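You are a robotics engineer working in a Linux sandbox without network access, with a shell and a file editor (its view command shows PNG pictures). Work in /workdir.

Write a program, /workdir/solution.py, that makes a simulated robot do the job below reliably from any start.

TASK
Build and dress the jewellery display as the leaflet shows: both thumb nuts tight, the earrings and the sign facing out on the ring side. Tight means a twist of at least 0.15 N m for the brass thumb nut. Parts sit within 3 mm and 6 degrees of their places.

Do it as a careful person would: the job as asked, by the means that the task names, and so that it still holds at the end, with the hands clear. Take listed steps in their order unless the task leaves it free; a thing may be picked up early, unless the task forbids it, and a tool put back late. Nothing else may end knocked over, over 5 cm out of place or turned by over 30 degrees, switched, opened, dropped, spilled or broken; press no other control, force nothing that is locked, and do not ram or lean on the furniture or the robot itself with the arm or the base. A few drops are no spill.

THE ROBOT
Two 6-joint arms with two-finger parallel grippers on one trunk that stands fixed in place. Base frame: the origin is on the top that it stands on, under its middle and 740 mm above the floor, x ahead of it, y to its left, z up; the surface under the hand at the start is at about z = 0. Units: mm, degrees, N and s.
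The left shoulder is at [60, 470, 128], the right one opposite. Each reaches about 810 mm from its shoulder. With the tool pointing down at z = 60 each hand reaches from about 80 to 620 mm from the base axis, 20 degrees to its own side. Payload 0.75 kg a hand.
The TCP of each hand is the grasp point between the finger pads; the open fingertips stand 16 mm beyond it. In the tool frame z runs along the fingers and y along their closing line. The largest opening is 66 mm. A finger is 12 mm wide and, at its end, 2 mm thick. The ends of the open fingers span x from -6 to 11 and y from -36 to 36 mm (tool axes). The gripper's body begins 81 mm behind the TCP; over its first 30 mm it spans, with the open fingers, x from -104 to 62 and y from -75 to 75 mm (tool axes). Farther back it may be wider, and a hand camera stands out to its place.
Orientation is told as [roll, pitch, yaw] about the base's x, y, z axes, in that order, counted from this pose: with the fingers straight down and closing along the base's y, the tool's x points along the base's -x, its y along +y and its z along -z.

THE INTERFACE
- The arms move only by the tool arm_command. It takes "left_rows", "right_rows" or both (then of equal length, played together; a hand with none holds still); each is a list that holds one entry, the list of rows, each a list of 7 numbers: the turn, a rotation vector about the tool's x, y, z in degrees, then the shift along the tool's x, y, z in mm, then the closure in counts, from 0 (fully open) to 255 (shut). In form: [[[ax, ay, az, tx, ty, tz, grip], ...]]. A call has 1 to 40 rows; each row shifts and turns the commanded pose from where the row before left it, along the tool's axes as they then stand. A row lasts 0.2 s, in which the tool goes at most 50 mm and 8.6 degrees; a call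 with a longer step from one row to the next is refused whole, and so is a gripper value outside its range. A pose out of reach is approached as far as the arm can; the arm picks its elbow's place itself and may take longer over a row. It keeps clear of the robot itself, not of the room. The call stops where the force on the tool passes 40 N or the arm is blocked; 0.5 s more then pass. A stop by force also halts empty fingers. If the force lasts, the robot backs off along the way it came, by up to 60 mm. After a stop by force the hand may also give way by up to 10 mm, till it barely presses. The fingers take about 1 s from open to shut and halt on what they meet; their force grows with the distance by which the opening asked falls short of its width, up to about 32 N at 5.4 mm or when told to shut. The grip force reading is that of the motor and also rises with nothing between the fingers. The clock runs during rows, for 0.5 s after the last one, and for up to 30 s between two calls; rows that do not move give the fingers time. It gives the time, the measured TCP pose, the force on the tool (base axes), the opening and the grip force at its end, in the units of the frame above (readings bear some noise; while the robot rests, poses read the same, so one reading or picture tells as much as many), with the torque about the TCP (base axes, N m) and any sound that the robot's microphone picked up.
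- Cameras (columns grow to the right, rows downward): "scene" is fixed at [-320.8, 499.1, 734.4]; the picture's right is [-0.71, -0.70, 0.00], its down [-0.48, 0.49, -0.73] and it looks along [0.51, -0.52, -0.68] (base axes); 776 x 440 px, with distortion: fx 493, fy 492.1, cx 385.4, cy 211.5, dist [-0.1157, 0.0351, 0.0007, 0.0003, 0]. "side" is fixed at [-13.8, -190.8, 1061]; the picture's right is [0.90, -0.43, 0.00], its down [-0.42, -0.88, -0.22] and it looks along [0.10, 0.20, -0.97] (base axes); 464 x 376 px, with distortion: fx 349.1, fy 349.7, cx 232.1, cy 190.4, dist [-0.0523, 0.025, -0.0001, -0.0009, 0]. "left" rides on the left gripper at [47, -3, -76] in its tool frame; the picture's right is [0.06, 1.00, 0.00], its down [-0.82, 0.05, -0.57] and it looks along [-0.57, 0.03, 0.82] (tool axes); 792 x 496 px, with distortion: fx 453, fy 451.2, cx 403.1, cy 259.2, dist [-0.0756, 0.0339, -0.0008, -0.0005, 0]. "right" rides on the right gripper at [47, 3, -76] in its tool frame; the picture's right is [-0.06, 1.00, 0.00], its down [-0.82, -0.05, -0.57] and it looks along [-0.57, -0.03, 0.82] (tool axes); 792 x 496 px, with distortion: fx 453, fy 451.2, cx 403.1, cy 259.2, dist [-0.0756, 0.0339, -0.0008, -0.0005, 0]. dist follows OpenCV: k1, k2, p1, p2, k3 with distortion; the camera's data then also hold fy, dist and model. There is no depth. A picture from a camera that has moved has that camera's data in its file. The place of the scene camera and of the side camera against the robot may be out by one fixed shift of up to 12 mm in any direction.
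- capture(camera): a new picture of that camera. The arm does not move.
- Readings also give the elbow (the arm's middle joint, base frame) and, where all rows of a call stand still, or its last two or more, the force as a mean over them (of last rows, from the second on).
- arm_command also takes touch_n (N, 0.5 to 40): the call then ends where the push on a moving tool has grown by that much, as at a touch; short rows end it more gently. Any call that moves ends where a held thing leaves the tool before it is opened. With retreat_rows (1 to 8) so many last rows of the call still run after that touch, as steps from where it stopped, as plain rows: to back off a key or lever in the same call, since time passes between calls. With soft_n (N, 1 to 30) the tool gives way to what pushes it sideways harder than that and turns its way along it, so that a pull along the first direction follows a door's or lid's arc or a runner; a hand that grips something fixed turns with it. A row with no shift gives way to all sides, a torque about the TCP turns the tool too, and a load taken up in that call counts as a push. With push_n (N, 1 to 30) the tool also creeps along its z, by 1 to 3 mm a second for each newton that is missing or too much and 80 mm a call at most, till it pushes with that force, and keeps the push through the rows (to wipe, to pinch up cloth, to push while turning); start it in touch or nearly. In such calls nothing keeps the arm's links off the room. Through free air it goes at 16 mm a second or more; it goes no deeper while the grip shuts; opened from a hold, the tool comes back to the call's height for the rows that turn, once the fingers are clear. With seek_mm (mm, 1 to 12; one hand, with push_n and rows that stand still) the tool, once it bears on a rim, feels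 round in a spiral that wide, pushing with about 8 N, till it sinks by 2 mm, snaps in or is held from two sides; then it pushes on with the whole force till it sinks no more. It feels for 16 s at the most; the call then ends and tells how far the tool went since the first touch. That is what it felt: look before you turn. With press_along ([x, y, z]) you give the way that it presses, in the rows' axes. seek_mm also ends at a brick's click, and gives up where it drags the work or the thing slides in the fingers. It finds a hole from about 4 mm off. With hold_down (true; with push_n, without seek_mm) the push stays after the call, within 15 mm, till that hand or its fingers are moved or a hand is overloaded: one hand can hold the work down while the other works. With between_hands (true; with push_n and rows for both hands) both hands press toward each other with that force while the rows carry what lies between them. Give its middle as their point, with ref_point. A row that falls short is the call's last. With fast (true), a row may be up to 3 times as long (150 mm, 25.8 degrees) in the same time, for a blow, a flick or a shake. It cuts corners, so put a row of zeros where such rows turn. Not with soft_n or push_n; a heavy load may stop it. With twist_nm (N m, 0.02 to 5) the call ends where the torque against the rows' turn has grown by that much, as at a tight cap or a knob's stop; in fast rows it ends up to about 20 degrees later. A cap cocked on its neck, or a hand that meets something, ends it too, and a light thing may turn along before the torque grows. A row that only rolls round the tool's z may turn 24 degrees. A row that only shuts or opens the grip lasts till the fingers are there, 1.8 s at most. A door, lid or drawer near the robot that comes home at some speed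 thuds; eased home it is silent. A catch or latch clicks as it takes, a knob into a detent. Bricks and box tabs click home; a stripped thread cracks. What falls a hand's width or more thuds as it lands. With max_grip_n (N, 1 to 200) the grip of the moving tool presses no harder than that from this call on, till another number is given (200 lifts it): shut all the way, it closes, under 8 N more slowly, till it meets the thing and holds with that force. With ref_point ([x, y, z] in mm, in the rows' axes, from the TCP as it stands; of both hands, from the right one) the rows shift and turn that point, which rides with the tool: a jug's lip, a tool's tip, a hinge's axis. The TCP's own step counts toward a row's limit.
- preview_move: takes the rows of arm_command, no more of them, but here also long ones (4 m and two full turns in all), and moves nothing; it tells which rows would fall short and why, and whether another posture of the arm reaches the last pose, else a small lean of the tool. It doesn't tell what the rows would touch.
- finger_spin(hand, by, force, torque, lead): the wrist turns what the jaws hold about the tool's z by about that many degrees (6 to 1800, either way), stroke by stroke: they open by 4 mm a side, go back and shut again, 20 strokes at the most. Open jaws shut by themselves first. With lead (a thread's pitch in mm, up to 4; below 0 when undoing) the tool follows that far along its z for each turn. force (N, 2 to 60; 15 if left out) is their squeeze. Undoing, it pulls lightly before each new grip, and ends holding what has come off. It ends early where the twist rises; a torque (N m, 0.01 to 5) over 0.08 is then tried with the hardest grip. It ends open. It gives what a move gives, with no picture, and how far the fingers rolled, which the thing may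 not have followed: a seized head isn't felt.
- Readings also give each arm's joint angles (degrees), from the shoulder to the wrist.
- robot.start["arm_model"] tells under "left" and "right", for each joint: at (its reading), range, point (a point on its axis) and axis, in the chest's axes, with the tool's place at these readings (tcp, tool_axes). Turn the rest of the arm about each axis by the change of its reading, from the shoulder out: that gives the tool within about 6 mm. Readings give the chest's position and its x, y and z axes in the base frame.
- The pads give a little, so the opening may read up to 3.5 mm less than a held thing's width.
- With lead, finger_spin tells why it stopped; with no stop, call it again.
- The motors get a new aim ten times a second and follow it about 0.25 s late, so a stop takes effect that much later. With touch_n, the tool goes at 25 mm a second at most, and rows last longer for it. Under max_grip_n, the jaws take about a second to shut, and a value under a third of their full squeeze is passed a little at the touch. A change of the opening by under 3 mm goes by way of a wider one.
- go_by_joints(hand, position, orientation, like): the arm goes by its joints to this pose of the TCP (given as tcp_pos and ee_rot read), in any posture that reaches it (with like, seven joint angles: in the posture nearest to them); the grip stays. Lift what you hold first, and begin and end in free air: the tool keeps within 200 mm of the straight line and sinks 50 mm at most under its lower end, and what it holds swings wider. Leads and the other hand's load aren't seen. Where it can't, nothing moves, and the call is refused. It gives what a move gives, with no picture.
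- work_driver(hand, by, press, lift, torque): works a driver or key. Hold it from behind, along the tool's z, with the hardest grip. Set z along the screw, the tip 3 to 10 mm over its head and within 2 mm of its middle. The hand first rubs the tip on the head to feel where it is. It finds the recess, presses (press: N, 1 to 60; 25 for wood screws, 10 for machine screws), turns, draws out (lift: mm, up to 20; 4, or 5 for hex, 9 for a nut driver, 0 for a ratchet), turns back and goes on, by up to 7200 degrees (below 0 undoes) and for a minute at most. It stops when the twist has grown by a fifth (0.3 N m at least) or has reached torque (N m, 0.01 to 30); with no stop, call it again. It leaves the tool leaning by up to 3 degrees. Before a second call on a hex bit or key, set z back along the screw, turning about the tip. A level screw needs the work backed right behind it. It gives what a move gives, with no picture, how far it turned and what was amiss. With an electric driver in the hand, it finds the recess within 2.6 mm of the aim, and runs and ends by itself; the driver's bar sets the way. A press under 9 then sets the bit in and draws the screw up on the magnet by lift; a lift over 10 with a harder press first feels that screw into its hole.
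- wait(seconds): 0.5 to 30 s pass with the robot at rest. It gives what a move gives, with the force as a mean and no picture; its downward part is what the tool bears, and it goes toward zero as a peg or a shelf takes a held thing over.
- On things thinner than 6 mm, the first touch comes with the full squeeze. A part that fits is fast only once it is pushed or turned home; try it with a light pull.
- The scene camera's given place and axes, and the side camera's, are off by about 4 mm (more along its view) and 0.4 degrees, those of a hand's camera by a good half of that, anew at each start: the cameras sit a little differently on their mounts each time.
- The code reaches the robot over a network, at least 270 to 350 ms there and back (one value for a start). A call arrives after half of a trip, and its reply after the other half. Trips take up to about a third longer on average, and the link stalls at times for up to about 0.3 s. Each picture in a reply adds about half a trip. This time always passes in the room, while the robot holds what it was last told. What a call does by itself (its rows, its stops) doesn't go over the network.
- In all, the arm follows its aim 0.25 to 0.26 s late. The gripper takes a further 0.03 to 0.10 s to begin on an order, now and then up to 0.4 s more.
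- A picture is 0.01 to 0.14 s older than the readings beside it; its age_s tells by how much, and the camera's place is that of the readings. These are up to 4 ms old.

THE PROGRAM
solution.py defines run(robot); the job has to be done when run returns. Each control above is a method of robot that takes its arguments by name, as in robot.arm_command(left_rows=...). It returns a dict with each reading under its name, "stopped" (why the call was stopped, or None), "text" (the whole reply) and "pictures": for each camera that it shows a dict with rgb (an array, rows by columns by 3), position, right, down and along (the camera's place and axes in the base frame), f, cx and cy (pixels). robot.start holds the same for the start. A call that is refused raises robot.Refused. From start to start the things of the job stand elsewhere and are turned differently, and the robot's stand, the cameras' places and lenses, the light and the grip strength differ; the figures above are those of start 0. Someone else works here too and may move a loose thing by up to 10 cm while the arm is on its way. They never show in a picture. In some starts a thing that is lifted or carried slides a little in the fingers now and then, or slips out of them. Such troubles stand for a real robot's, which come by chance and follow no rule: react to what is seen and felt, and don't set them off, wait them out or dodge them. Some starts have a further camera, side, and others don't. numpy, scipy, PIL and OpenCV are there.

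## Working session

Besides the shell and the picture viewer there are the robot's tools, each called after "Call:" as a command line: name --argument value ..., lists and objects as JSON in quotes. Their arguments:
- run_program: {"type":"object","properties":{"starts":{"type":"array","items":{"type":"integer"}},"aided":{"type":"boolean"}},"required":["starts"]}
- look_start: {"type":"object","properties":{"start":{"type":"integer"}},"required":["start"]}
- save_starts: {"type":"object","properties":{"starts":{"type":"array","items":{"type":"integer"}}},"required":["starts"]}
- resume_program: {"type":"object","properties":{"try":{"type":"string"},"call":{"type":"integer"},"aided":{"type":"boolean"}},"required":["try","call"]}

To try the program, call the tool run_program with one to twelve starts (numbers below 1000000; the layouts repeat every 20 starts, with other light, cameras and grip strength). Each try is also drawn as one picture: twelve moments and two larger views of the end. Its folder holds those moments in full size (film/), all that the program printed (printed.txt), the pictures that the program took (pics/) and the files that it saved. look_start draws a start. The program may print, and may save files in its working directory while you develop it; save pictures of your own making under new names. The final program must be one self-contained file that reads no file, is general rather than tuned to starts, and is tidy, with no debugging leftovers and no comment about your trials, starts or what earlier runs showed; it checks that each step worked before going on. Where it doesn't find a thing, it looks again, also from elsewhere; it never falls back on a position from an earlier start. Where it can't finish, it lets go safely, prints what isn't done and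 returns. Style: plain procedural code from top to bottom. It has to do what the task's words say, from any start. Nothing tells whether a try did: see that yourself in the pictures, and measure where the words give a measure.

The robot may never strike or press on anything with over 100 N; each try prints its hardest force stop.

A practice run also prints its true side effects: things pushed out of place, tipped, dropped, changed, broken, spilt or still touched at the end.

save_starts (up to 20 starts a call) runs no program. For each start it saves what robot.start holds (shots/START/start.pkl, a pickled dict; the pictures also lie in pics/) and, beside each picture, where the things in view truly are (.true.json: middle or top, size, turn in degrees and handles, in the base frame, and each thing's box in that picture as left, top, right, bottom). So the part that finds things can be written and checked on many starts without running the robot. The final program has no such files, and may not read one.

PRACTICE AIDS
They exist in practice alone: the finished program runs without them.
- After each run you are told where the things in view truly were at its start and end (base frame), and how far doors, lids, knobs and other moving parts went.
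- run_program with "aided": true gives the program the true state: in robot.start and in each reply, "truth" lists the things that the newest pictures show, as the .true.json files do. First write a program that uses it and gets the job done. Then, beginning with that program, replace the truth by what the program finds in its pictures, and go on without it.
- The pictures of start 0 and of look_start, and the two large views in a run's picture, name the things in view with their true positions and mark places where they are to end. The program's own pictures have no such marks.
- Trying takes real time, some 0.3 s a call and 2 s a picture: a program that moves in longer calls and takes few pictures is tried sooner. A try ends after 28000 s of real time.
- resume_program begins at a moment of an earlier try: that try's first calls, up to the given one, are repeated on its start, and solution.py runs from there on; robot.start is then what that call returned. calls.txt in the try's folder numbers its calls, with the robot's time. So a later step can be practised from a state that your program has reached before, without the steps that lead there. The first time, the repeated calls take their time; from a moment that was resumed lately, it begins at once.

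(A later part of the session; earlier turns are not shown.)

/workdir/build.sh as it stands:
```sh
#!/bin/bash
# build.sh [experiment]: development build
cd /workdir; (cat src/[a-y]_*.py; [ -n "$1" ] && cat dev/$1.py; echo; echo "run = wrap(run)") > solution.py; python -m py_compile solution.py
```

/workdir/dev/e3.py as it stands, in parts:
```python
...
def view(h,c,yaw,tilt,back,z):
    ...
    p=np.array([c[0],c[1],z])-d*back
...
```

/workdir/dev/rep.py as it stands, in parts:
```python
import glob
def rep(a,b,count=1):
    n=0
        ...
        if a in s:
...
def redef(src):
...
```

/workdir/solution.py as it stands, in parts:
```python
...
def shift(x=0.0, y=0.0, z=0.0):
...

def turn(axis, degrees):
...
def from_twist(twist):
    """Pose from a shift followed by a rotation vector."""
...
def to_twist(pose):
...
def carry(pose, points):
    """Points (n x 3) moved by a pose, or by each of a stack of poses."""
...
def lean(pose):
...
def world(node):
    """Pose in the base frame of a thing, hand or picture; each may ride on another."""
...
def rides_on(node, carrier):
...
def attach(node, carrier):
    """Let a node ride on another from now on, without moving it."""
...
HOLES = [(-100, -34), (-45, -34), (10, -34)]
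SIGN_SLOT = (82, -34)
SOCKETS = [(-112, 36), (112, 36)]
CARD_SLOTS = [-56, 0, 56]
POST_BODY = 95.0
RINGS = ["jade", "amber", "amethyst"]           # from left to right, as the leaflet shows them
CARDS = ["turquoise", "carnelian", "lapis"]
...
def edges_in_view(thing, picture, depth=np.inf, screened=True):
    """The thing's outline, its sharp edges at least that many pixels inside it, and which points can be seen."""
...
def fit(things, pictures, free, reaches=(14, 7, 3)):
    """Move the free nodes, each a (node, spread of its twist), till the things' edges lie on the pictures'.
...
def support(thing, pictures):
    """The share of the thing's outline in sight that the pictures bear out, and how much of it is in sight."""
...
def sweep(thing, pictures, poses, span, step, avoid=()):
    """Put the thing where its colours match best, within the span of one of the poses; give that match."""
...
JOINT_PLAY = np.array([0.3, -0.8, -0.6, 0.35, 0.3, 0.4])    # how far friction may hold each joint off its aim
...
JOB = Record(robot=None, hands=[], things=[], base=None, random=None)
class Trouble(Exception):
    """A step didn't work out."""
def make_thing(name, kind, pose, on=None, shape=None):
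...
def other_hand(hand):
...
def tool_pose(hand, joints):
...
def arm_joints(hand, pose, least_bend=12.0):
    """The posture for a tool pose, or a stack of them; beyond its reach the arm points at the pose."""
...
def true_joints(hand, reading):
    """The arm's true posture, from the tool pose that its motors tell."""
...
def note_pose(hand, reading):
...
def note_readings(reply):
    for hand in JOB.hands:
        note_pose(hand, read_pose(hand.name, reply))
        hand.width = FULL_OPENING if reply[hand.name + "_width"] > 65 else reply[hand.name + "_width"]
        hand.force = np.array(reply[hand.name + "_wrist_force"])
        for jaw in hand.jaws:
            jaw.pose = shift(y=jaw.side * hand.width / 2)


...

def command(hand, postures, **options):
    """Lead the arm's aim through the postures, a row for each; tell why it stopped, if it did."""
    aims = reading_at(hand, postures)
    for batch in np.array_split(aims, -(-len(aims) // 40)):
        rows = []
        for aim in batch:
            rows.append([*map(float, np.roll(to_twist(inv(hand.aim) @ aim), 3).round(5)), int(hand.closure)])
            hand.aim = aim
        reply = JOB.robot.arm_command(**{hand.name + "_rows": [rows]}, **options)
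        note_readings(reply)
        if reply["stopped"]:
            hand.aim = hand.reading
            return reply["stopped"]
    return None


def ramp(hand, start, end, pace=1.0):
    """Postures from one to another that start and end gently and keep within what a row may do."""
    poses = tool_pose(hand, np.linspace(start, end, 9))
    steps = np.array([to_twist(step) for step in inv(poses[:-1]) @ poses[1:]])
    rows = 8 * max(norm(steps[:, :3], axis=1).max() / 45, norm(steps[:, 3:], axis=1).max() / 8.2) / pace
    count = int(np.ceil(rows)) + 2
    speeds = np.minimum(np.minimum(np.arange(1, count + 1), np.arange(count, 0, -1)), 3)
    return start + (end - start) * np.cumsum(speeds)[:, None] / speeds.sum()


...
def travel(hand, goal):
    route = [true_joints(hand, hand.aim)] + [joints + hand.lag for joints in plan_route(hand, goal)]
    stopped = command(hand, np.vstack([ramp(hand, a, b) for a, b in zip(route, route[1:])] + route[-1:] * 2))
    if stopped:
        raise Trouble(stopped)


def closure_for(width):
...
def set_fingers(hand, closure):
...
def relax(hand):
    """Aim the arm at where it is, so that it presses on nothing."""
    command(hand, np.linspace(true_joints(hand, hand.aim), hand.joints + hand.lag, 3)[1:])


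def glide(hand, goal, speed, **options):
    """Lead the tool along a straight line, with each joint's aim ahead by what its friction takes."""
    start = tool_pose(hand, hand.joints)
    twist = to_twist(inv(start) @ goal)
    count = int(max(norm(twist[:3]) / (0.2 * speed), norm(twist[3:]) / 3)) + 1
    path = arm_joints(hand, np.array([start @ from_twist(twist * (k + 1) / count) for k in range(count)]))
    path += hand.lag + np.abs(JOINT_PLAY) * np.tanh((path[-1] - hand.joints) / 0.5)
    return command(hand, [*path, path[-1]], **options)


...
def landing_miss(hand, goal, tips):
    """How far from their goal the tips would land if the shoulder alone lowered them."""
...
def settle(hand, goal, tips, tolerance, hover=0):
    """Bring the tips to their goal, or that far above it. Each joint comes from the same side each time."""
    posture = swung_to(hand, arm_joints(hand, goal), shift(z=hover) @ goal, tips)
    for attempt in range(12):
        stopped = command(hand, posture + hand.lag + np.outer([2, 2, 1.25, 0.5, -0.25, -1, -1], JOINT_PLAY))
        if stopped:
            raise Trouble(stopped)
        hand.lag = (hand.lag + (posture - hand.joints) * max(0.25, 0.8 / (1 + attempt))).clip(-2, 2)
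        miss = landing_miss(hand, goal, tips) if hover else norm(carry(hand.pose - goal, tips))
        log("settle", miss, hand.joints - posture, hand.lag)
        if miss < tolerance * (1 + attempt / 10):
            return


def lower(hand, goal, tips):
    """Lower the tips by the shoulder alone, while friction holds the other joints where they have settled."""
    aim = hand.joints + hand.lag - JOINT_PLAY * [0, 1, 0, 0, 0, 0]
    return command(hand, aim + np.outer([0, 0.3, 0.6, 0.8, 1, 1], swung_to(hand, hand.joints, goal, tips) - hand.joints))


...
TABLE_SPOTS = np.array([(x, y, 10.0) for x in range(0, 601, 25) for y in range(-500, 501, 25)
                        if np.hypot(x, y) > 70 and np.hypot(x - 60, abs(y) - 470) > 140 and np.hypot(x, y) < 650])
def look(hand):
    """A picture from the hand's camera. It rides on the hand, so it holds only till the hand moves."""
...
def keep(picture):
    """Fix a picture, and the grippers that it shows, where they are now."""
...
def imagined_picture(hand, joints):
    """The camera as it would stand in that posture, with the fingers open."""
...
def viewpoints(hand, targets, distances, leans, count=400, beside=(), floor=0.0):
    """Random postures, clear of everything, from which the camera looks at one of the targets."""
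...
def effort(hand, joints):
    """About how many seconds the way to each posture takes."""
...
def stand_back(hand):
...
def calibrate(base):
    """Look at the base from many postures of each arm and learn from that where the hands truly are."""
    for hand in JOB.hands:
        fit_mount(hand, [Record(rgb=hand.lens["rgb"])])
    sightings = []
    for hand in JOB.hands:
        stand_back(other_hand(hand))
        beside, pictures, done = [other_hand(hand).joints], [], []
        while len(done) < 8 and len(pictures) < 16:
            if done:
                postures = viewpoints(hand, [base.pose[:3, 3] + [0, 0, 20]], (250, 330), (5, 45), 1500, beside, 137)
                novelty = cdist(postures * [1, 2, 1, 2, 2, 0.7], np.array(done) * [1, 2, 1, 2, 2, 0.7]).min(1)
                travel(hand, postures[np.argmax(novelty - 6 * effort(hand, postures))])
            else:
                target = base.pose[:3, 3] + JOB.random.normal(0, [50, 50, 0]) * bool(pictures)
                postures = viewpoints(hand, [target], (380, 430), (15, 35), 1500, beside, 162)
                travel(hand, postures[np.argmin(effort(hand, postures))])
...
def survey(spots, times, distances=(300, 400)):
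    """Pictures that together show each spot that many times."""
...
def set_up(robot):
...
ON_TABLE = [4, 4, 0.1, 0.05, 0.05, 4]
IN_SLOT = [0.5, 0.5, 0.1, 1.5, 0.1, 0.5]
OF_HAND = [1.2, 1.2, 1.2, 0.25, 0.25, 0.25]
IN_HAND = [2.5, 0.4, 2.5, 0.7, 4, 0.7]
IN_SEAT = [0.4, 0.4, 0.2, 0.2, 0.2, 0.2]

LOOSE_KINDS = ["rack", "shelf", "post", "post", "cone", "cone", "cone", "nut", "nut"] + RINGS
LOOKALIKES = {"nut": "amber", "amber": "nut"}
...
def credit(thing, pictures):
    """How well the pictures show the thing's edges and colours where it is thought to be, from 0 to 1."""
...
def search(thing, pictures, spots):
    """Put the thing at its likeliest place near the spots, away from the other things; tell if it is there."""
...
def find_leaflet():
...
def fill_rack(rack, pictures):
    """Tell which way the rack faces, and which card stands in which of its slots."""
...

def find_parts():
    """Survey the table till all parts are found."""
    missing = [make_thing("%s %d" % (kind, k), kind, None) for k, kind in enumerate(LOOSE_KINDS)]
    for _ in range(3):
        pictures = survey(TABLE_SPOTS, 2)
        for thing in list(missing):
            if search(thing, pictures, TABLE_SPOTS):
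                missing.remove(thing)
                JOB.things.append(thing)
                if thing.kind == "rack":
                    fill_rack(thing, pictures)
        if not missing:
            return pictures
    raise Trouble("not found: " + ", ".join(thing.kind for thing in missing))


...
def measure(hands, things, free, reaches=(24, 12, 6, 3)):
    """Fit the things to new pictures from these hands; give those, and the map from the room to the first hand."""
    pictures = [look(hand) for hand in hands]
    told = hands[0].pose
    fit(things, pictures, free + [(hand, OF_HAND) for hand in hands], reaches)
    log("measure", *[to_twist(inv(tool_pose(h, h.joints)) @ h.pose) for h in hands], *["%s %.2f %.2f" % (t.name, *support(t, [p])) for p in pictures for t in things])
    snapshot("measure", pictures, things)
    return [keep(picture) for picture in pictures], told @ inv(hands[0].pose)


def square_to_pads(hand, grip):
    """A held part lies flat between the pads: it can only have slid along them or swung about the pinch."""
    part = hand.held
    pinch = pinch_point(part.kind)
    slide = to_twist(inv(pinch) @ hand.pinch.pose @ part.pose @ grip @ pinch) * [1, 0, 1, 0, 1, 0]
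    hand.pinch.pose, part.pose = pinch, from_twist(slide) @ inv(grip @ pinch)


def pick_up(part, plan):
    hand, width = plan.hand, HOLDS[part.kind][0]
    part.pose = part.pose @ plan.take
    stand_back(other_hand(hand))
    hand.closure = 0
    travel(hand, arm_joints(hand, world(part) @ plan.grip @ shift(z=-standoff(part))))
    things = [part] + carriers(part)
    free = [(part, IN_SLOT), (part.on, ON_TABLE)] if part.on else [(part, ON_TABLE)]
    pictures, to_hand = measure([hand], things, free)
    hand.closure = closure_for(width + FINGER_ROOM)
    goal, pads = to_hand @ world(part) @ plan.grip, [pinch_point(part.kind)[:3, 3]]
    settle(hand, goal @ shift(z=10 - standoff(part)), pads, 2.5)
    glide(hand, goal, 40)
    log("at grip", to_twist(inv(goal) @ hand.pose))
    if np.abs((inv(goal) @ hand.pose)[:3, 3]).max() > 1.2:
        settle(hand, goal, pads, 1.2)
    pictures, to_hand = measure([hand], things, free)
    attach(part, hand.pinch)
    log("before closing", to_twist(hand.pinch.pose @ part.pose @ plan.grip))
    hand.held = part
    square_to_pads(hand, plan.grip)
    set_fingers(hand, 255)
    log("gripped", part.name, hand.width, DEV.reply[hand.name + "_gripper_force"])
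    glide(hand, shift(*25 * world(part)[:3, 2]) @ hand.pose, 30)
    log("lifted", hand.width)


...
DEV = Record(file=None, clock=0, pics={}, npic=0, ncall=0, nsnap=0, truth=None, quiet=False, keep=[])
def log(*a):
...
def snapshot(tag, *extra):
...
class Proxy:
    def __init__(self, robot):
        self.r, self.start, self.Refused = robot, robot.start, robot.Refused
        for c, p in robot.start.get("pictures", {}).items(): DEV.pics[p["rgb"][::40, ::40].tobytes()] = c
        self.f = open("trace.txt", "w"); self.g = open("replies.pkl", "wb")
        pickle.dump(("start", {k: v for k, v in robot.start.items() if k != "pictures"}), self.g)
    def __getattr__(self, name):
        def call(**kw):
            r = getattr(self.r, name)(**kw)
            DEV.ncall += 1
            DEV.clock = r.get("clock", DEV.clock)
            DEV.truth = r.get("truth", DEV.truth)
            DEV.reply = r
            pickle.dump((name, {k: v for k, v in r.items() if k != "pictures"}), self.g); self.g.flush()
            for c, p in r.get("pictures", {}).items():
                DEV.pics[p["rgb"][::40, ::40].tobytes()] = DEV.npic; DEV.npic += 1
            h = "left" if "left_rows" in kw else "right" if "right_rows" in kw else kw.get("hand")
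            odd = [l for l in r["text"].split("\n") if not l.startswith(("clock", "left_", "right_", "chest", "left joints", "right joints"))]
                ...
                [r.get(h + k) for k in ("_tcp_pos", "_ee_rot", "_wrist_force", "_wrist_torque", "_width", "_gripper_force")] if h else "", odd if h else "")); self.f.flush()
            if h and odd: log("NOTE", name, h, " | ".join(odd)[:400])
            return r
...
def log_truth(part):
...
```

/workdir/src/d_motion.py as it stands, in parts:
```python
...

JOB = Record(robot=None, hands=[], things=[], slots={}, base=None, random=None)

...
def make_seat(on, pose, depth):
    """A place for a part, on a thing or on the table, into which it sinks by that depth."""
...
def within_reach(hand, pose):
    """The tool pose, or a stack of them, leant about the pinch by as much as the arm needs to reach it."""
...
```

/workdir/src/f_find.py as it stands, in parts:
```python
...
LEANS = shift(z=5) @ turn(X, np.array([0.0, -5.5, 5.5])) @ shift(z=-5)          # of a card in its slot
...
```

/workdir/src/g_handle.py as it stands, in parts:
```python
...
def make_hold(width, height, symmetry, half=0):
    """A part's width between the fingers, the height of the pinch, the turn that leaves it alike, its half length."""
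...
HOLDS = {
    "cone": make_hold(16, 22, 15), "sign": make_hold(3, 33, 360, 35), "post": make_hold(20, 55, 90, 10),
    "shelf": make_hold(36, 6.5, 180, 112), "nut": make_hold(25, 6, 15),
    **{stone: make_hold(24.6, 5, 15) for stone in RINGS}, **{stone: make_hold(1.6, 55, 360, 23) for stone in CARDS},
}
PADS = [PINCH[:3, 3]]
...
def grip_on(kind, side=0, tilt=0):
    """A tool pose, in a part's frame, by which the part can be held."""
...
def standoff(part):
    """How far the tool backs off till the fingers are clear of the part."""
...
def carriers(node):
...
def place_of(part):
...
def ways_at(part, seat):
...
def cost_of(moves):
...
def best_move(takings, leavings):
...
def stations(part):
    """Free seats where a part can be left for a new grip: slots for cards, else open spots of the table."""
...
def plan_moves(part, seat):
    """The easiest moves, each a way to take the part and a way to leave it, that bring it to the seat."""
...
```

```bash
cd /workdir; mv src/g_handle.py src/g_grips.py; cat > src/h_handle.py <<'E'
# ---------------------------------------------------------------------------
# Picking parts up and setting them in
# ---------------------------------------------------------------------------

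def freedom(thing):
    """The node that a fit may move to match the thing, and how far. A seated thing is first put in its place."""
    for hand in JOB.hands:
        if thing is hand.held:
            square_to_pads(hand)
            return hand.pinch, IN_HAND
    if thing.on is None:
        return thing, ON_TABLE
    thing.pose = np.eye(4)
    return thing, IN_SLOT if thing.kind in JOB.slots else IN_SEAT


def measure(hands, things, loose=None):
    """Fit the things to new pictures from these hands; give those, and the map from the room to the first hand."""
    pictures = [look(hand) for hand in hands]
    told = hands[0].pose
    free = [(node, JUST_SET if node is loose else spread) for node, spread in map(freedom, things)]
    for thing, (node, _) in zip(things, free):
        if thing.kind in CARDS and node is thing and thing.on:
            sweep(thing, pictures, LEANS, 0, 1)
    fit(things, pictures, free + [(hand, OF_HAND) for hand in hands], (24, 12, 6, 3))
    log("measure", *[to_twist(inv(tool_pose(h, h.joints)) @ h.pose)[:3] for h in hands], *["| " + " ".join("%s %.2f/%.2f" % (t.kind, *support(t, [p])) for t in things) for p in pictures])
    snapshot("measure", pictures, things)
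    return [keep(picture) for picture in pictures], told @ inv(hands[0].pose)


def confirm(things, pictures):
    for thing in things:
        borne, share = max(support(thing, [picture]) for picture in pictures)
        if borne < 0.3:
            raise Trouble("the %s isn't where it was expected" % thing.kind)


def square_to_pads(hand):
    """A held part lies flat between the pads: it can only have slid along them or swung about the pinch."""
    part, grip = hand.held, hand.taken.grip
    slide = to_twist(inv(PINCH) @ hand.pinch.pose @ part.pose @ grip @ PINCH) * [1, 0, 1, 0, 1, 0]
    hand.pinch.pose, part.pose = PINCH, from_twist(slide) @ inv(grip @ PINCH)


def sight_grip(hand, part, grip):
    """Look at a part; give the tool pose at which this hand has that grip on it."""
    pictures, to_hand = measure([hand], [part, *carriers(part)])
    confirm([part], pictures)
    note_pose(hand, hand.reading)
    return to_hand @ world(place_of(part)) @ grip


def pick_up(part, way):
    hand, grip = way.hand, way.turn @ way.grip
    stand_back(other_hand(hand))
    hand.closure = 0
    travel(hand, arm_joints(hand, within_reach(hand, world(way.seat) @ grip @ shift(z=-standoff(part)))))
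    goal = sight_grip(hand, part, grip)
    hand.closure = closure_for(way.opening)
    settle(hand, within_reach(hand, goal @ shift(z=22 - standoff(part))), PADS, 2)
    glide(hand, goal, 40)
    for attempt in range(3):
        goal = sight_grip(hand, part, grip)
        log("at grip", to_twist(inv(goal) @ hand.pose))
        if attempt == 2 or np.abs(carry(hand.pose - goal, PADS)).max() < 1.3:
            break
        settle(hand, goal, PADS, 1.0)
    set_fingers(hand, 255)
    log("gripped", part.name, hand.width, DEV.reply[hand.name + "_gripper_force"])
    if not -3.5 < hand.width - HOLDS[part.kind].width < 2:
        set_fingers(hand, closure_for(way.opening))
        raise Trouble("the fingers didn't close on the %s as they should" % part.kind)
    hand.held, hand.taken = part, way
    part.on, part.pose = hand.pinch, inv(world(hand.pinch)) @ goal @ inv(way.grip)
    square_to_pads(hand)
    glide(hand, shift(z=way.seat.depth + 8) @ hand.pose, 20)
    glide(hand, within_reach(hand, shift(z=20) @ hand.pose), 50)
    log("lifted", hand.width)


def bring_watcher(holder, part, postures):
    """Bring the free hand to where its camera sees the most of the part and of the base; give the hands that look."""
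    hand = other_hand(holder)
    near = 130 + 0.9 * part.shape.radius
    options = viewpoints(hand, [world(part)[:3, 3]], (near, near + 130), (35, 75), 12000, postures)[:80]
    scores = []
    for joints in options:
        picture = imagined_picture(hand, joints)
        picture.screens += JOB.things + holder.body
        own, rest = (edges_in_view(thing, picture) for thing in (part, JOB.base))
        scores.append((own.length @ own.seen) * own.seen.mean() * (0.2 + rest.seen.mean()))
    log("watcher", len(options), max(scores, default=0))
    if not scores:
        return [holder]
    hand.closure = 0
    travel(hand, options[np.argmax(scores / (1 + 0.03 * effort(hand, options)))])
    return [holder, hand]


def landmarks(seat):
    """The things by which a seat is sighted: those that carry it, and the posts and shelf that stand with it."""
    beneath = carriers(seat)
    return [thing for thing in JOB.things if thing in beneath
            or thing.kind in ("post", "shelf") and JOB.base in beneath and rides_on(thing, JOB.base)]


def tool_over(way, height):
    """The tool pose that holds the part at that height over its seat."""
    return world(way.seat) @ shift(z=height) @ way.turn @ inv(way.hand.pinch.pose @ way.hand.held.pose)


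def line_up(part, way, hands):
    """Hold the part just over its seat, as the cameras see the two; give its ends and the map to the hand."""
    hand, things = way.hand, [part, *landmarks(way.seat)]
    for attempt in range(5):
        pictures, to_hand = measure(hands, things)
        confirm([part] + [thing for thing in things if thing.on is None], pictures)
        ends = carry(hand.pinch.pose @ part.pose, HOLDS[part.kind].ends)
        goal = to_hand @ tool_over(way, way.seat.depth)
        miss = landing_miss(hand, goal, ends)
        log("in hand", to_twist(inv(PINCH) @ hand.pinch.pose @ part.pose @ way.grip @ PINCH), "miss", miss)
        if attempt == 4 or attempt > 0 and miss < 1.0:
            return ends, to_hand
        settle(hand, goal, ends, 0.6, 7)


def press_home(part, way, hands):
    """Lower the part into its seat and press it; if it stays on the rim, lift it and try again."""
    hand, seat = way.hand, way.seat
    for _ in range(5):
        ends, to_hand = line_up(part, way, hands)
        lower(hand, to_hand @ tool_over(way, seat.depth - 4), ends)
        log("entered", to_twist(inv(to_hand @ world(seat) @ way.turn) @ world(part)), hand.force)
        glide(hand, to_hand @ tool_over(way, max(seat.depth - 14, -6)), 15)
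        if height_over(seat, part, to_hand) < seat.depth - 4 and seat.depth > 8:
            glide(hand, to_hand @ tool_over(way, -6), 15)
        log("pressed", to_twist(inv(to_hand @ world(seat) @ way.turn) @ world(part)), hand.force)
        relax(hand)
        pictures, to_hand = measure(hands, [part, *landmarks(seat)])
        log("seen", to_twist(inv(world(seat) @ way.turn) @ world(part)), hand.force)
        if height_over(seat, part, np.eye(4)) < np.clip(seat.depth / 2, 2.5, 6):
            return
        note_pose(hand, hand.reading)
        glide(hand, shift(z=seat.depth + 10 - height_over(seat, part, to_hand)) @ hand.pose, 20)
    raise Trouble("the %s doesn't go into its place" % part.kind)


def height_over(seat, part, to_hand):
    return (inv(to_hand @ world(seat)) @ world(part))[2, 3]


def set_in(part, way):
    hand, seat = way.hand, way.seat
    travel(hand, arm_joints(hand, within_reach(hand, tool_over(way, seat.depth + 22))))
    leaving = within_reach(hand, tool_over(way, 0) @ shift(z=[0, -standoff(part)]))
    hands = bring_watcher(hand, part, [hand.joints, *arm_joints(hand, leaving)])
    press_home(part, way, hands)
    hand.held = None
    part.on, part.pose = (seat, np.eye(4)) if seat.on else (None, seat.pose)
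    set_fingers(hand, closure_for(way.opening))
    glide(hand, within_reach(hand, hand.pose @ shift(z=-standoff(part))), 50)
    set_fingers(hand, 0)
    pictures, _ = measure(hands, [part, *landmarks(seat)], part if seat.on else None)
    log("placed", part.name, to_twist(part.pose))
    log_truth(part)
    confirm([part], pictures)


def move_part(part, moves):
    for number, (taking, leaving) in enumerate(moves):
        log("PLAN", part.name, taking.hand.name, taking.cost, leaving.cost, 180 - lean(taking.grip), "relay" * (number < len(moves) - 1))
        pick_up(part, taking)
        set_in(part, leaving)


# ---------------------------------------------------------------------------
# Tightening a nut
# ---------------------------------------------------------------------------

NUT_TRAVEL, PITCH = 6.0, 1.0
STROKE = 156.0                          # the wrist turns from this far on one side to this far on the other
TIGHT, TWIST_AIM = 0.15, 0.22           # N m


def roll(hand, angle, step, **options):
    """Turn the wrist alone to that angle, in steps of that size; give the torque against a clockwise turn."""
    aim = hand.joints + hand.lag - JOINT_PLAY * [0, 0.7, 0, 0, 0, 0]
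    aim[5] = true_joints(hand, hand.aim)[5]
    send(hand, np.linspace(aim, [*aim[:5], angle], int(abs(angle - aim[5]) / step) + 2), **options)
    return -hand.torque @ hand.reading[:3, 2]


def nut_grip(hand, nut, wrist_angle, off_axis):
    """The grip from above with the wrist at that angle and the nut that far from the wrist's axis."""
    grip = grip_on("nut") @ shift(PINCH[0, 3] - off_axis)
    return turn(Z, arm_joints(hand, within_reach(hand, world(nut.on) @ grip))[5] - wrist_angle) @ grip


def surround(hand, nut, wrist_angle, off_axis):
    """Open the fingers, turn the wrist back and centre them on the nut."""
    set_fingers(hand, closure_for(44))
    roll(hand, wrist_angle, 23)
    for _ in range(2):
        goal = within_reach(hand, sight_grip(hand, nut, nut_grip(hand, nut, wrist_angle, off_axis)))
        log("at nut", to_twist(inv(goal) @ hand.pose), 180 - lean(goal))
        if norm(carry(hand.pose - goal, PADS)) < 1.5:
            return
        settle(hand, goal, PADS, 0.9)


def draw_tight(hand, nut):
    """Turn the nut on in small steps; give the most twist that it took, beyond the wrist's own friction."""
    surround(hand, nut, -STROKE, PINCH[0, 3])
    angles = iter(np.arange(hand.joints[5] + 2, 0, 2))
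    friction = np.mean([roll(hand, next(angles), 1) for _ in range(8)][1:])
    set_fingers(hand, 255)
    twists, most = [0, 0], 0
    while most < TWIST_AIM and len(twists) < 25 and hand.width > 20:
        twists.append(roll(hand, next(angles), 1) - friction)
        most = max(most, np.mean(twists[-3:]))
    log("twists", friction, twists, most, hand.width)
    return most


def tighten(nut):
    """Run the nut down its stud with strokes of the wrist, then draw it tight."""
    hand = min(JOB.hands, key=lambda one: norm(one.shoulder - world(nut)[:3, 3]))
    stand_back(other_hand(hand))
    hand.closure = closure_for(50)
    grip, back = nut_grip(hand, nut, -STROKE, 1.5), shift(z=-standoff(nut))
    travel(hand, arm_joints(hand, within_reach(hand, world(nut.on) @ grip @ back)))
    glide(hand, within_reach(hand, sight_grip(hand, nut, grip)), 30)
    twists = []
    for _ in range(14):
        surround(hand, nut, -STROKE, 1.5)
        set_fingers(hand, 255)
        t = roll(hand, STROKE, 6, twist_nm=0.08)
        sunk = (hand.joints[5] + STROKE) / 360 * PITCH
        nut.on.pose = shift(z=max(nut.on.pose[2, 3] - sunk, NUT_START - NUT_TRAVEL))
        log("stroke", hand.joints[5], t, hand.width, nut.on.pose[2, 3], hand.force)
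        if nut.on.pose[2, 3] < NUT_START - NUT_TRAVEL + 0.1:
            twists.append(draw_tight(hand, nut))
            if twists[-1] > TIGHT + 0.02 or len(twists) == 4:
                break
    set_fingers(hand, closure_for(50))
    glide(hand, within_reach(hand, hand.pose @ back), 40)
    log_truth(nut)
    if max(twists, default=0) < TIGHT:
        raise Trouble("a nut doesn't come tight")


E
cat > src/i_job.py <<'E'
# ---------------------------------------------------------------------------
# The job
# ---------------------------------------------------------------------------

def recover(trouble):
    """Put back what is held, draw the hands away and see where everything is now."""
    print("Trying again:", trouble)
    log("TROUBLE", trouble)
    snapshot("trouble")
    for hand in JOB.hands:
        if hand.held:
            set_in(hand.held, hand.taken)
    for hand in sorted(JOB.hands, key=lambda one: -one.pose[2, 3]):
        stand_back(hand)
    take_stock()


def install(wanted):
    """Fill seats, given as (kind, seat), in their order as far as the arms can reach; give the parts set in."""
    filled, troubles = {}, 0
    while len(filled) < len(wanted):
        try:
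            for number, (kind, seat) in enumerate(wanted):
                parts = [t for t in JOB.things if t.kind == kind and t not in filled.values() and number not in filled]
                plans = [(plan_moves(part, seat), part) for part in parts]
                plans = [plan for plan in plans if cost_of(plan[0]) < np.inf]
                if plans:
                    moves, part = min(plans, key=lambda plan: cost_of(plan[0]))
                    move_part(part, moves)
                    filled[number] = part
                    snapshot("installed")
                    break
            else:
                raise Trouble("no hand can bring the %s to its place" % kind)
        except Trouble as trouble:
            troubles += 1
            if troubles > 3:
                raise
            recover(trouble)
    return [filled[number] for number in range(len(wanted))]


def fetch_out(parts, wanted):
    """Move to an open spot those parts that could hardly be reached once the wanted ones stand in their seats."""
    for part in parts:
        present = JOB.things
        JOB.things = present + [make_thing("planned", kind, world(seat)) for kind, seat in wanted]
        cost = min(way.cost for way in ways_at(part, place_of(part)))
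        spots = stations(part)
        JOB.things = present
        log("fetch", part.name, cost)
        if cost > 30:
            takings = ways_at(part, place_of(part))
            move_part(part, min(([best_move(takings, ways_at(part, spot))] for spot in spots), key=cost_of))


def run(robot):
    set_up(robot)
    base = JOB.base = make_thing("base", "base", shift(360, 0))
    leaflet = find_leaflet()
    JOB.things.append(leaflet)
    calibrate(base)
    JOB.things.append(base)
    JOB.missing = [make_thing("%s %d" % (kind, k), kind, None) for k, kind in enumerate(LOOSE_KINDS)]
    pictures = take_stock()
    fit([leaflet], pictures, [(leaflet, [10, 10, 0.1, 0.1, 0.1, 2])], (24, 10, 3))
    cones = install([("cone", make_seat(base, shift(*at, 19), 7)) for at in HOLES])
    install([(stone, make_seat(cone, shift(z=12), 42)) for stone, cone in zip(RINGS, cones)])
    install([("sign", make_seat(base, shift(*SIGN_SLOT, 16), 10))])
    frame = [("post", make_seat(base, shift(*at, 10), 16)) for at in SOCKETS]
    frame.append(("shelf", make_seat(base, shift(0, SOCKETS[0][1], 10 + POST_BODY), 24)))
    fetch_out([thing for thing in JOB.things if thing.kind == "nut"], frame)
    posts = install(frame[:2])
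    shelf, = install(frame[2:])
    for nut in install([("nut", make_seat(post, shift(z=NUT_START), 2)) for post in posts]):
        tighten(nut)
        snapshot("installed")
    slots = [make_seat(shelf, shift(x, 0, 6), 10) for x in CARD_SLOTS]
    for stone in CARDS:
        JOB.slots[stone] += slots
    install(list(zip(CARDS, slots)))
    for hand in JOB.hands:
        stand_back(hand)


E
cd dev; python - <<'E'
from rep import *
rep('"nut": make_hold(25, 6, 15)','"nut": make_hold(25, 7.5, 15)')
rep('POST_BODY = 95.0\n','POST_BODY, NUT_START = 95.0, 117.0             # heights on a post: its shoulder, and a nut as it starts\n')
rep('things=[], slots={}','things=[], missing=[], slots={}')
rep('IN_SEAT = [0.4, 0.4, 0.2, 0.2, 0.2, 0.2]\n','IN_SEAT = [0.4, 0.4, 0.2, 0.2, 0.2, 0.2]\nJUST_SET = [1, 1, 3, 2, 2, 2]\n')
rep('''        hand.force = np.array(reply[hand.name + "_wrist_force"])
''','''        hand.force = np.array(reply[hand.name + "_wrist_force"])
        hand.torque = np.array(reply[hand.name + "_wrist_torque"])
''')
rep('def command(hand, postures, **options):','def send(hand, postures, **options):')
rep('''def ramp(hand''','''def command(hand, postures):
    stopped = send(hand, postures)
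    part = hand.held
    if part and ("left the tool" in (stopped or "") or hand.width < HOLDS[part.kind].width - 8):
        attach(part, None)
        hand.held = None
        raise Trouble("the %s has slipped out of the fingers" % part.kind)
    if stopped:
        raise Trouble(stopped)


def ramp(hand''')
rep('''    stopped = command(hand, np.vstack([ramp(hand, a, b) for a, b in zip(route, route[1:])] + route[-1:] * 2))
    if stopped:
        raise Trouble(stopped)
''','''    command(hand, np.vstack([ramp(hand, a, b) for a, b in zip(route, route[1:])] + route[-1:] * 2))
''')
rep('''        stopped = command(hand, posture + hand.lag + np.outer([2, 2, 1.25, 0.5, -0.25, -1, -1], JOINT_PLAY))
        if stopped:
            raise Trouble(stopped)
''','''        command(hand, posture + hand.lag + np.outer([2, 2, 1.25, 0.5, -0.25, -1, -1], JOINT_PLAY))
''')
rep('def glide(hand, goal, speed, **options):','def glide(hand, goal, speed):')
rep('return command(hand, [*path, path[-1]], **options)','command(hand, [*path, path[-1]])')
rep('    return command(hand, aim + np.outer','    command(hand, aim + np.outer')
rep('''    command(hand, np.linspace(true_joints(hand, hand.aim), hand.joints + hand.lag, 3)[1:])''','''    aim = hand.joints + hand.lag - JOINT_PLAY * [0, 0.7, 0, 0, 0, 0]
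    command(hand, np.linspace(true_joints(hand, hand.aim), aim, 3)[1:])''')
rep('so that it presses on nothing','so that it barely presses down')
rep('def find_parts():','def take_stock():')
redef('''
def take_stock():
    """Survey the table till all loose things are found, where they were or elsewhere."""
    for _ in range(3):
        pictures = survey(TABLE_SPOTS, 2)
        for thing in [t for t in JOB.things if t.on is None and t.kind in LOOSE_KINDS]:
            fit([thing], pictures, [(thing, ON_TABLE)])
            if credit(thing, pictures) < 0.12:
                JOB.things.remove(thing)
                JOB.missing.append(thing)
        for thing in list(JOB.missing):
            if search(thing, pictures, TABLE_SPOTS):
                JOB.missing.remove(thing)
                JOB.things.append(thing)
                if thing.kind == "rack" and not JOB.slots:
                    fill_rack(thing, pictures)
        snapshot("found", pictures)
        if not JOB.missing:
            return pictures
    raise Trouble("not found: " + ", ".join(thing.kind for thing in JOB.missing))
''')
rep('''            stand_back(other_hand(hand))
            travel(hand, view.joints)''','''            stand_back(other_hand(hand))
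            hand.closure = 0
            travel(hand, view.joints)''')
rep('''            if h and odd: log(''','''            for t in r.get("truth") or []:
                c = np.array(t["centre"]); K = self.known.setdefault(t["name"], [])
                if DEV.ncall > 90 and min([norm(c - k) for k in K] + [99]) > 5 and min(norm(c - hd.pose[:3, 3]) for hd in JOB.hands) > 70: log("MOVED", t["name"], c, t["yaw"], t["tilt"])
                if min([norm(c - k) for k in K] + [99]) > 2: K.append(c)
            if h and odd: log(''')
rep('''self.f = open("trace.txt", "w");''','''self.known = {}; self.f = open("trace.txt", "w");''')
E
cd ..; ./build.sh; wc -l solution.py; python -m pyflakes solution.py 2>&1 | head
```

```text
1562 solution.py
python3.13: No module named pyflakes
```

```bash
cd /workdir/dev; python - <<'E'
from rep import *
rep('''        glide(hand, to_hand @ tool_over(way, max(seat.depth - 14, -6)), 15)
        if height_over(seat, part, to_hand) < seat.depth - 4 and seat.depth > 8:
''','''        glide(hand, to_hand @ tool_over(way, max(seat.depth - 9, -6)), 15)
        if height_over(seat, part, to_hand) < seat.depth - 3:
''')
rep('roll(hand, STROKE, 6,','roll(hand, STROKE, 8.2,')
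E
cd ..; ./build.sh
```

```text
(no output)
```

Call:
run_program --starts '[0,9]' --aided true

```text
start 0: the program ran to its end; ended at 1477 s after 671 calls; force stops 0; side effects: show nut is still touched; picture: runs/015_start0/film.png
truly, at the start (base frame, mm): display base middle [301.0, 7.0, 13.0], turned -87.0 degrees; square post middle [340.0, 192.0, 60.0], turned -112.0 degrees; square post middle [401.0, -83.0, 60.0], turned -86.0 degrees; slotted shelf middle [195.0, 10.0, 8.0], turned -90.0 degrees; ring cone middle [67.0, 201.0, 27.0], turned 112.0 degrees; jade ring middle [331.0, 302.0, 5.0], turned 113.0 degrees; ring cone middle [452.0, 305.0, 27.0], turned -19.0 degrees; amber ring middle [110.0, 149.0, 5.0], turned -56.0 degrees; ring cone middle [277.0, 214.0, 27.0], turned -17.0 degrees; amethyst ring middle [126.0, 332.0, 5.0], turned 100.0 degrees; turquoise earring card middle [172.0, -377.0, 41.0], turned -89.0 degrees; carnelian earring card middle [241.0, -291.0, 41.0], turned -89.0 degrees; lapis earring card middle [171.0, -292.0, 41.0], turned -89.0 degrees; small sign middle [241.0, -376.0, 31.0], turned -89.0 degrees; brass thumb nut middle [95.0, -6.0, 8.0], turned 79.0 degrees; brass thumb nut middle [17.0, -293.0, 8.0], turned -147.0 degrees
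truly, at the end (base frame, mm): display base middle [324.0, 3.0, 22.0], turned -82.0 degrees; square post middle [357.0, 123.0, 71.0], turned -82.0 degrees; square post middle [389.0, -99.0, 72.0], turned -81.0 degrees; slotted shelf middle [385.0, 15.0, 116.0], turned -81.0 degrees; ring cone middle [290.0, 44.0, 60.0], turned 125.0 degrees; jade ring middle [281.0, 97.0, 49.0], turned 77.0 degrees; ring cone middle [282.0, 98.0, 60.0], turned -22.0 degrees; amber ring middle [289.0, 44.0, 49.0], turned -61.0 degrees; ring cone middle [298.0, -11.0, 60.0], turned 49.0 degrees; amethyst ring middle [298.0, -11.0, 49.0], turned 36.0 degrees; turquoise earring card middle [171.0, -377.0, 41.0], turned -90.0 degrees; carnelian earring card middle [241.0, -292.0, 41.0], turned -90.0 degrees; lapis earring card middle [171.0, -292.0, 41.0], turned -90.0 degrees; small sign middle [309.0, -81.0, 53.0], turned -82.0 degrees; brass thumb nut middle [372.0, 127.0, 129.0], turned -176.0 degrees; brass thumb nut middle [406.0, -95.0, 135.0], turned 26.0 degrees

    ~~~~~~~^^^^^^^^^^^^^^^^^^
  File "solution.py", line 1187, in confirm
    raise Trouble("the %s isn't where it was expected" % thing.kind)
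<run_path>.Trouble: the nut isn't where it was expected

start 9: the program ran to its end; ended at 791 s after 357 calls; force stops 0; side effects: none; picture: runs/015_start9/film.png
truly, at the start (base frame, mm): display base middle [415.0, -33.0, 13.0], turned -91.0 degrees; square post middle [479.0, 171.0, 60.0], turned -63.0 degrees; square post middle [363.0, -260.0, 60.0], turned -71.0 degrees; slotted shelf middle [164.0, -235.0, 8.0], turned -175.0 degrees; ring cone middle [251.0, -44.0, 27.0], turned 61.0 degrees; jade ring middle [256.0, -141.0, 5.0], turned 136.0 degrees; ring cone middle [111.0, 244.0, 27.0], turned -157.0 degrees; amber ring middle [323.0, 193.0, 5.0], turned 68.0 degrees; ring cone middle [314.0, 256.0, 27.0], turned 52.0 degrees; amethyst ring middle [357.0, 376.0, 5.0], turned -143.0 degrees; turquoise earring card middle [343.0, -434.0, 41.0], turned -88.0 degrees; carnelian earring card middle [411.0, -347.0, 41.0], turned -88.0 degrees; lapis earring card middle [341.0, -349.0, 41.0], turned -88.0 degrees; small sign middle [413.0, -431.0, 31.0], turned -88.0 degrees; brass thumb nut middle [294.0, 78.0, 8.0], turned -105.0 degrees; brass thumb nut middle [510.0, 54.0, 8.0], turned -79.0 degrees
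truly, at the end (base frame, mm): display base middle [415.0, -33.0, 13.0], turned -91.0 degrees; square post middle [479.0, 171.0, 60.0], turned -63.0 degrees; square post middle [363.0, -260.0, 60.0], turned -71.0 degrees; slotted shelf middle [164.0, -235.0, 8.0], turned -175.0 degrees; ring cone middle [382.0, 12.0, 46.0], turned 136.0 degrees; jade ring middle [384.0, 68.0, 36.0], turned -90.0 degrees; ring cone middle [382.0, -43.0, 46.0], turned 12.0 degrees; amber ring middle [383.0, 13.0, 36.0], turned -95.0 degrees; ring cone middle [383.0, 68.0, 46.0], turned -83.0 degrees; amethyst ring middle [382.0, -43.0, 36.0], turned 15.0 degrees; turquoise earring card middle [343.0, -433.0, 41.0], turned -88.0 degrees; carnelian earring card middle [411.0, -347.0, 41.0], turned -88.0 degrees; lapis earring card middle [341.0, -349.0, 41.0], turned -88.0 degrees; small sign middle [380.0, -114.0, 39.0], turned -91.0 degrees; brass thumb nut middle [294.0, 78.0, 8.0], turned -105.0 degrees; brass thumb nut middle [199.0, 53.0, 8.0], turned 132.0 degrees
           ~~~~~~~~~~~~^^
Refused: row 1 steps farther than a row can; nothing moved
```

```bash
cd /workdir; ls runs | tail -2
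```

```text
015_start0
015_start9
```

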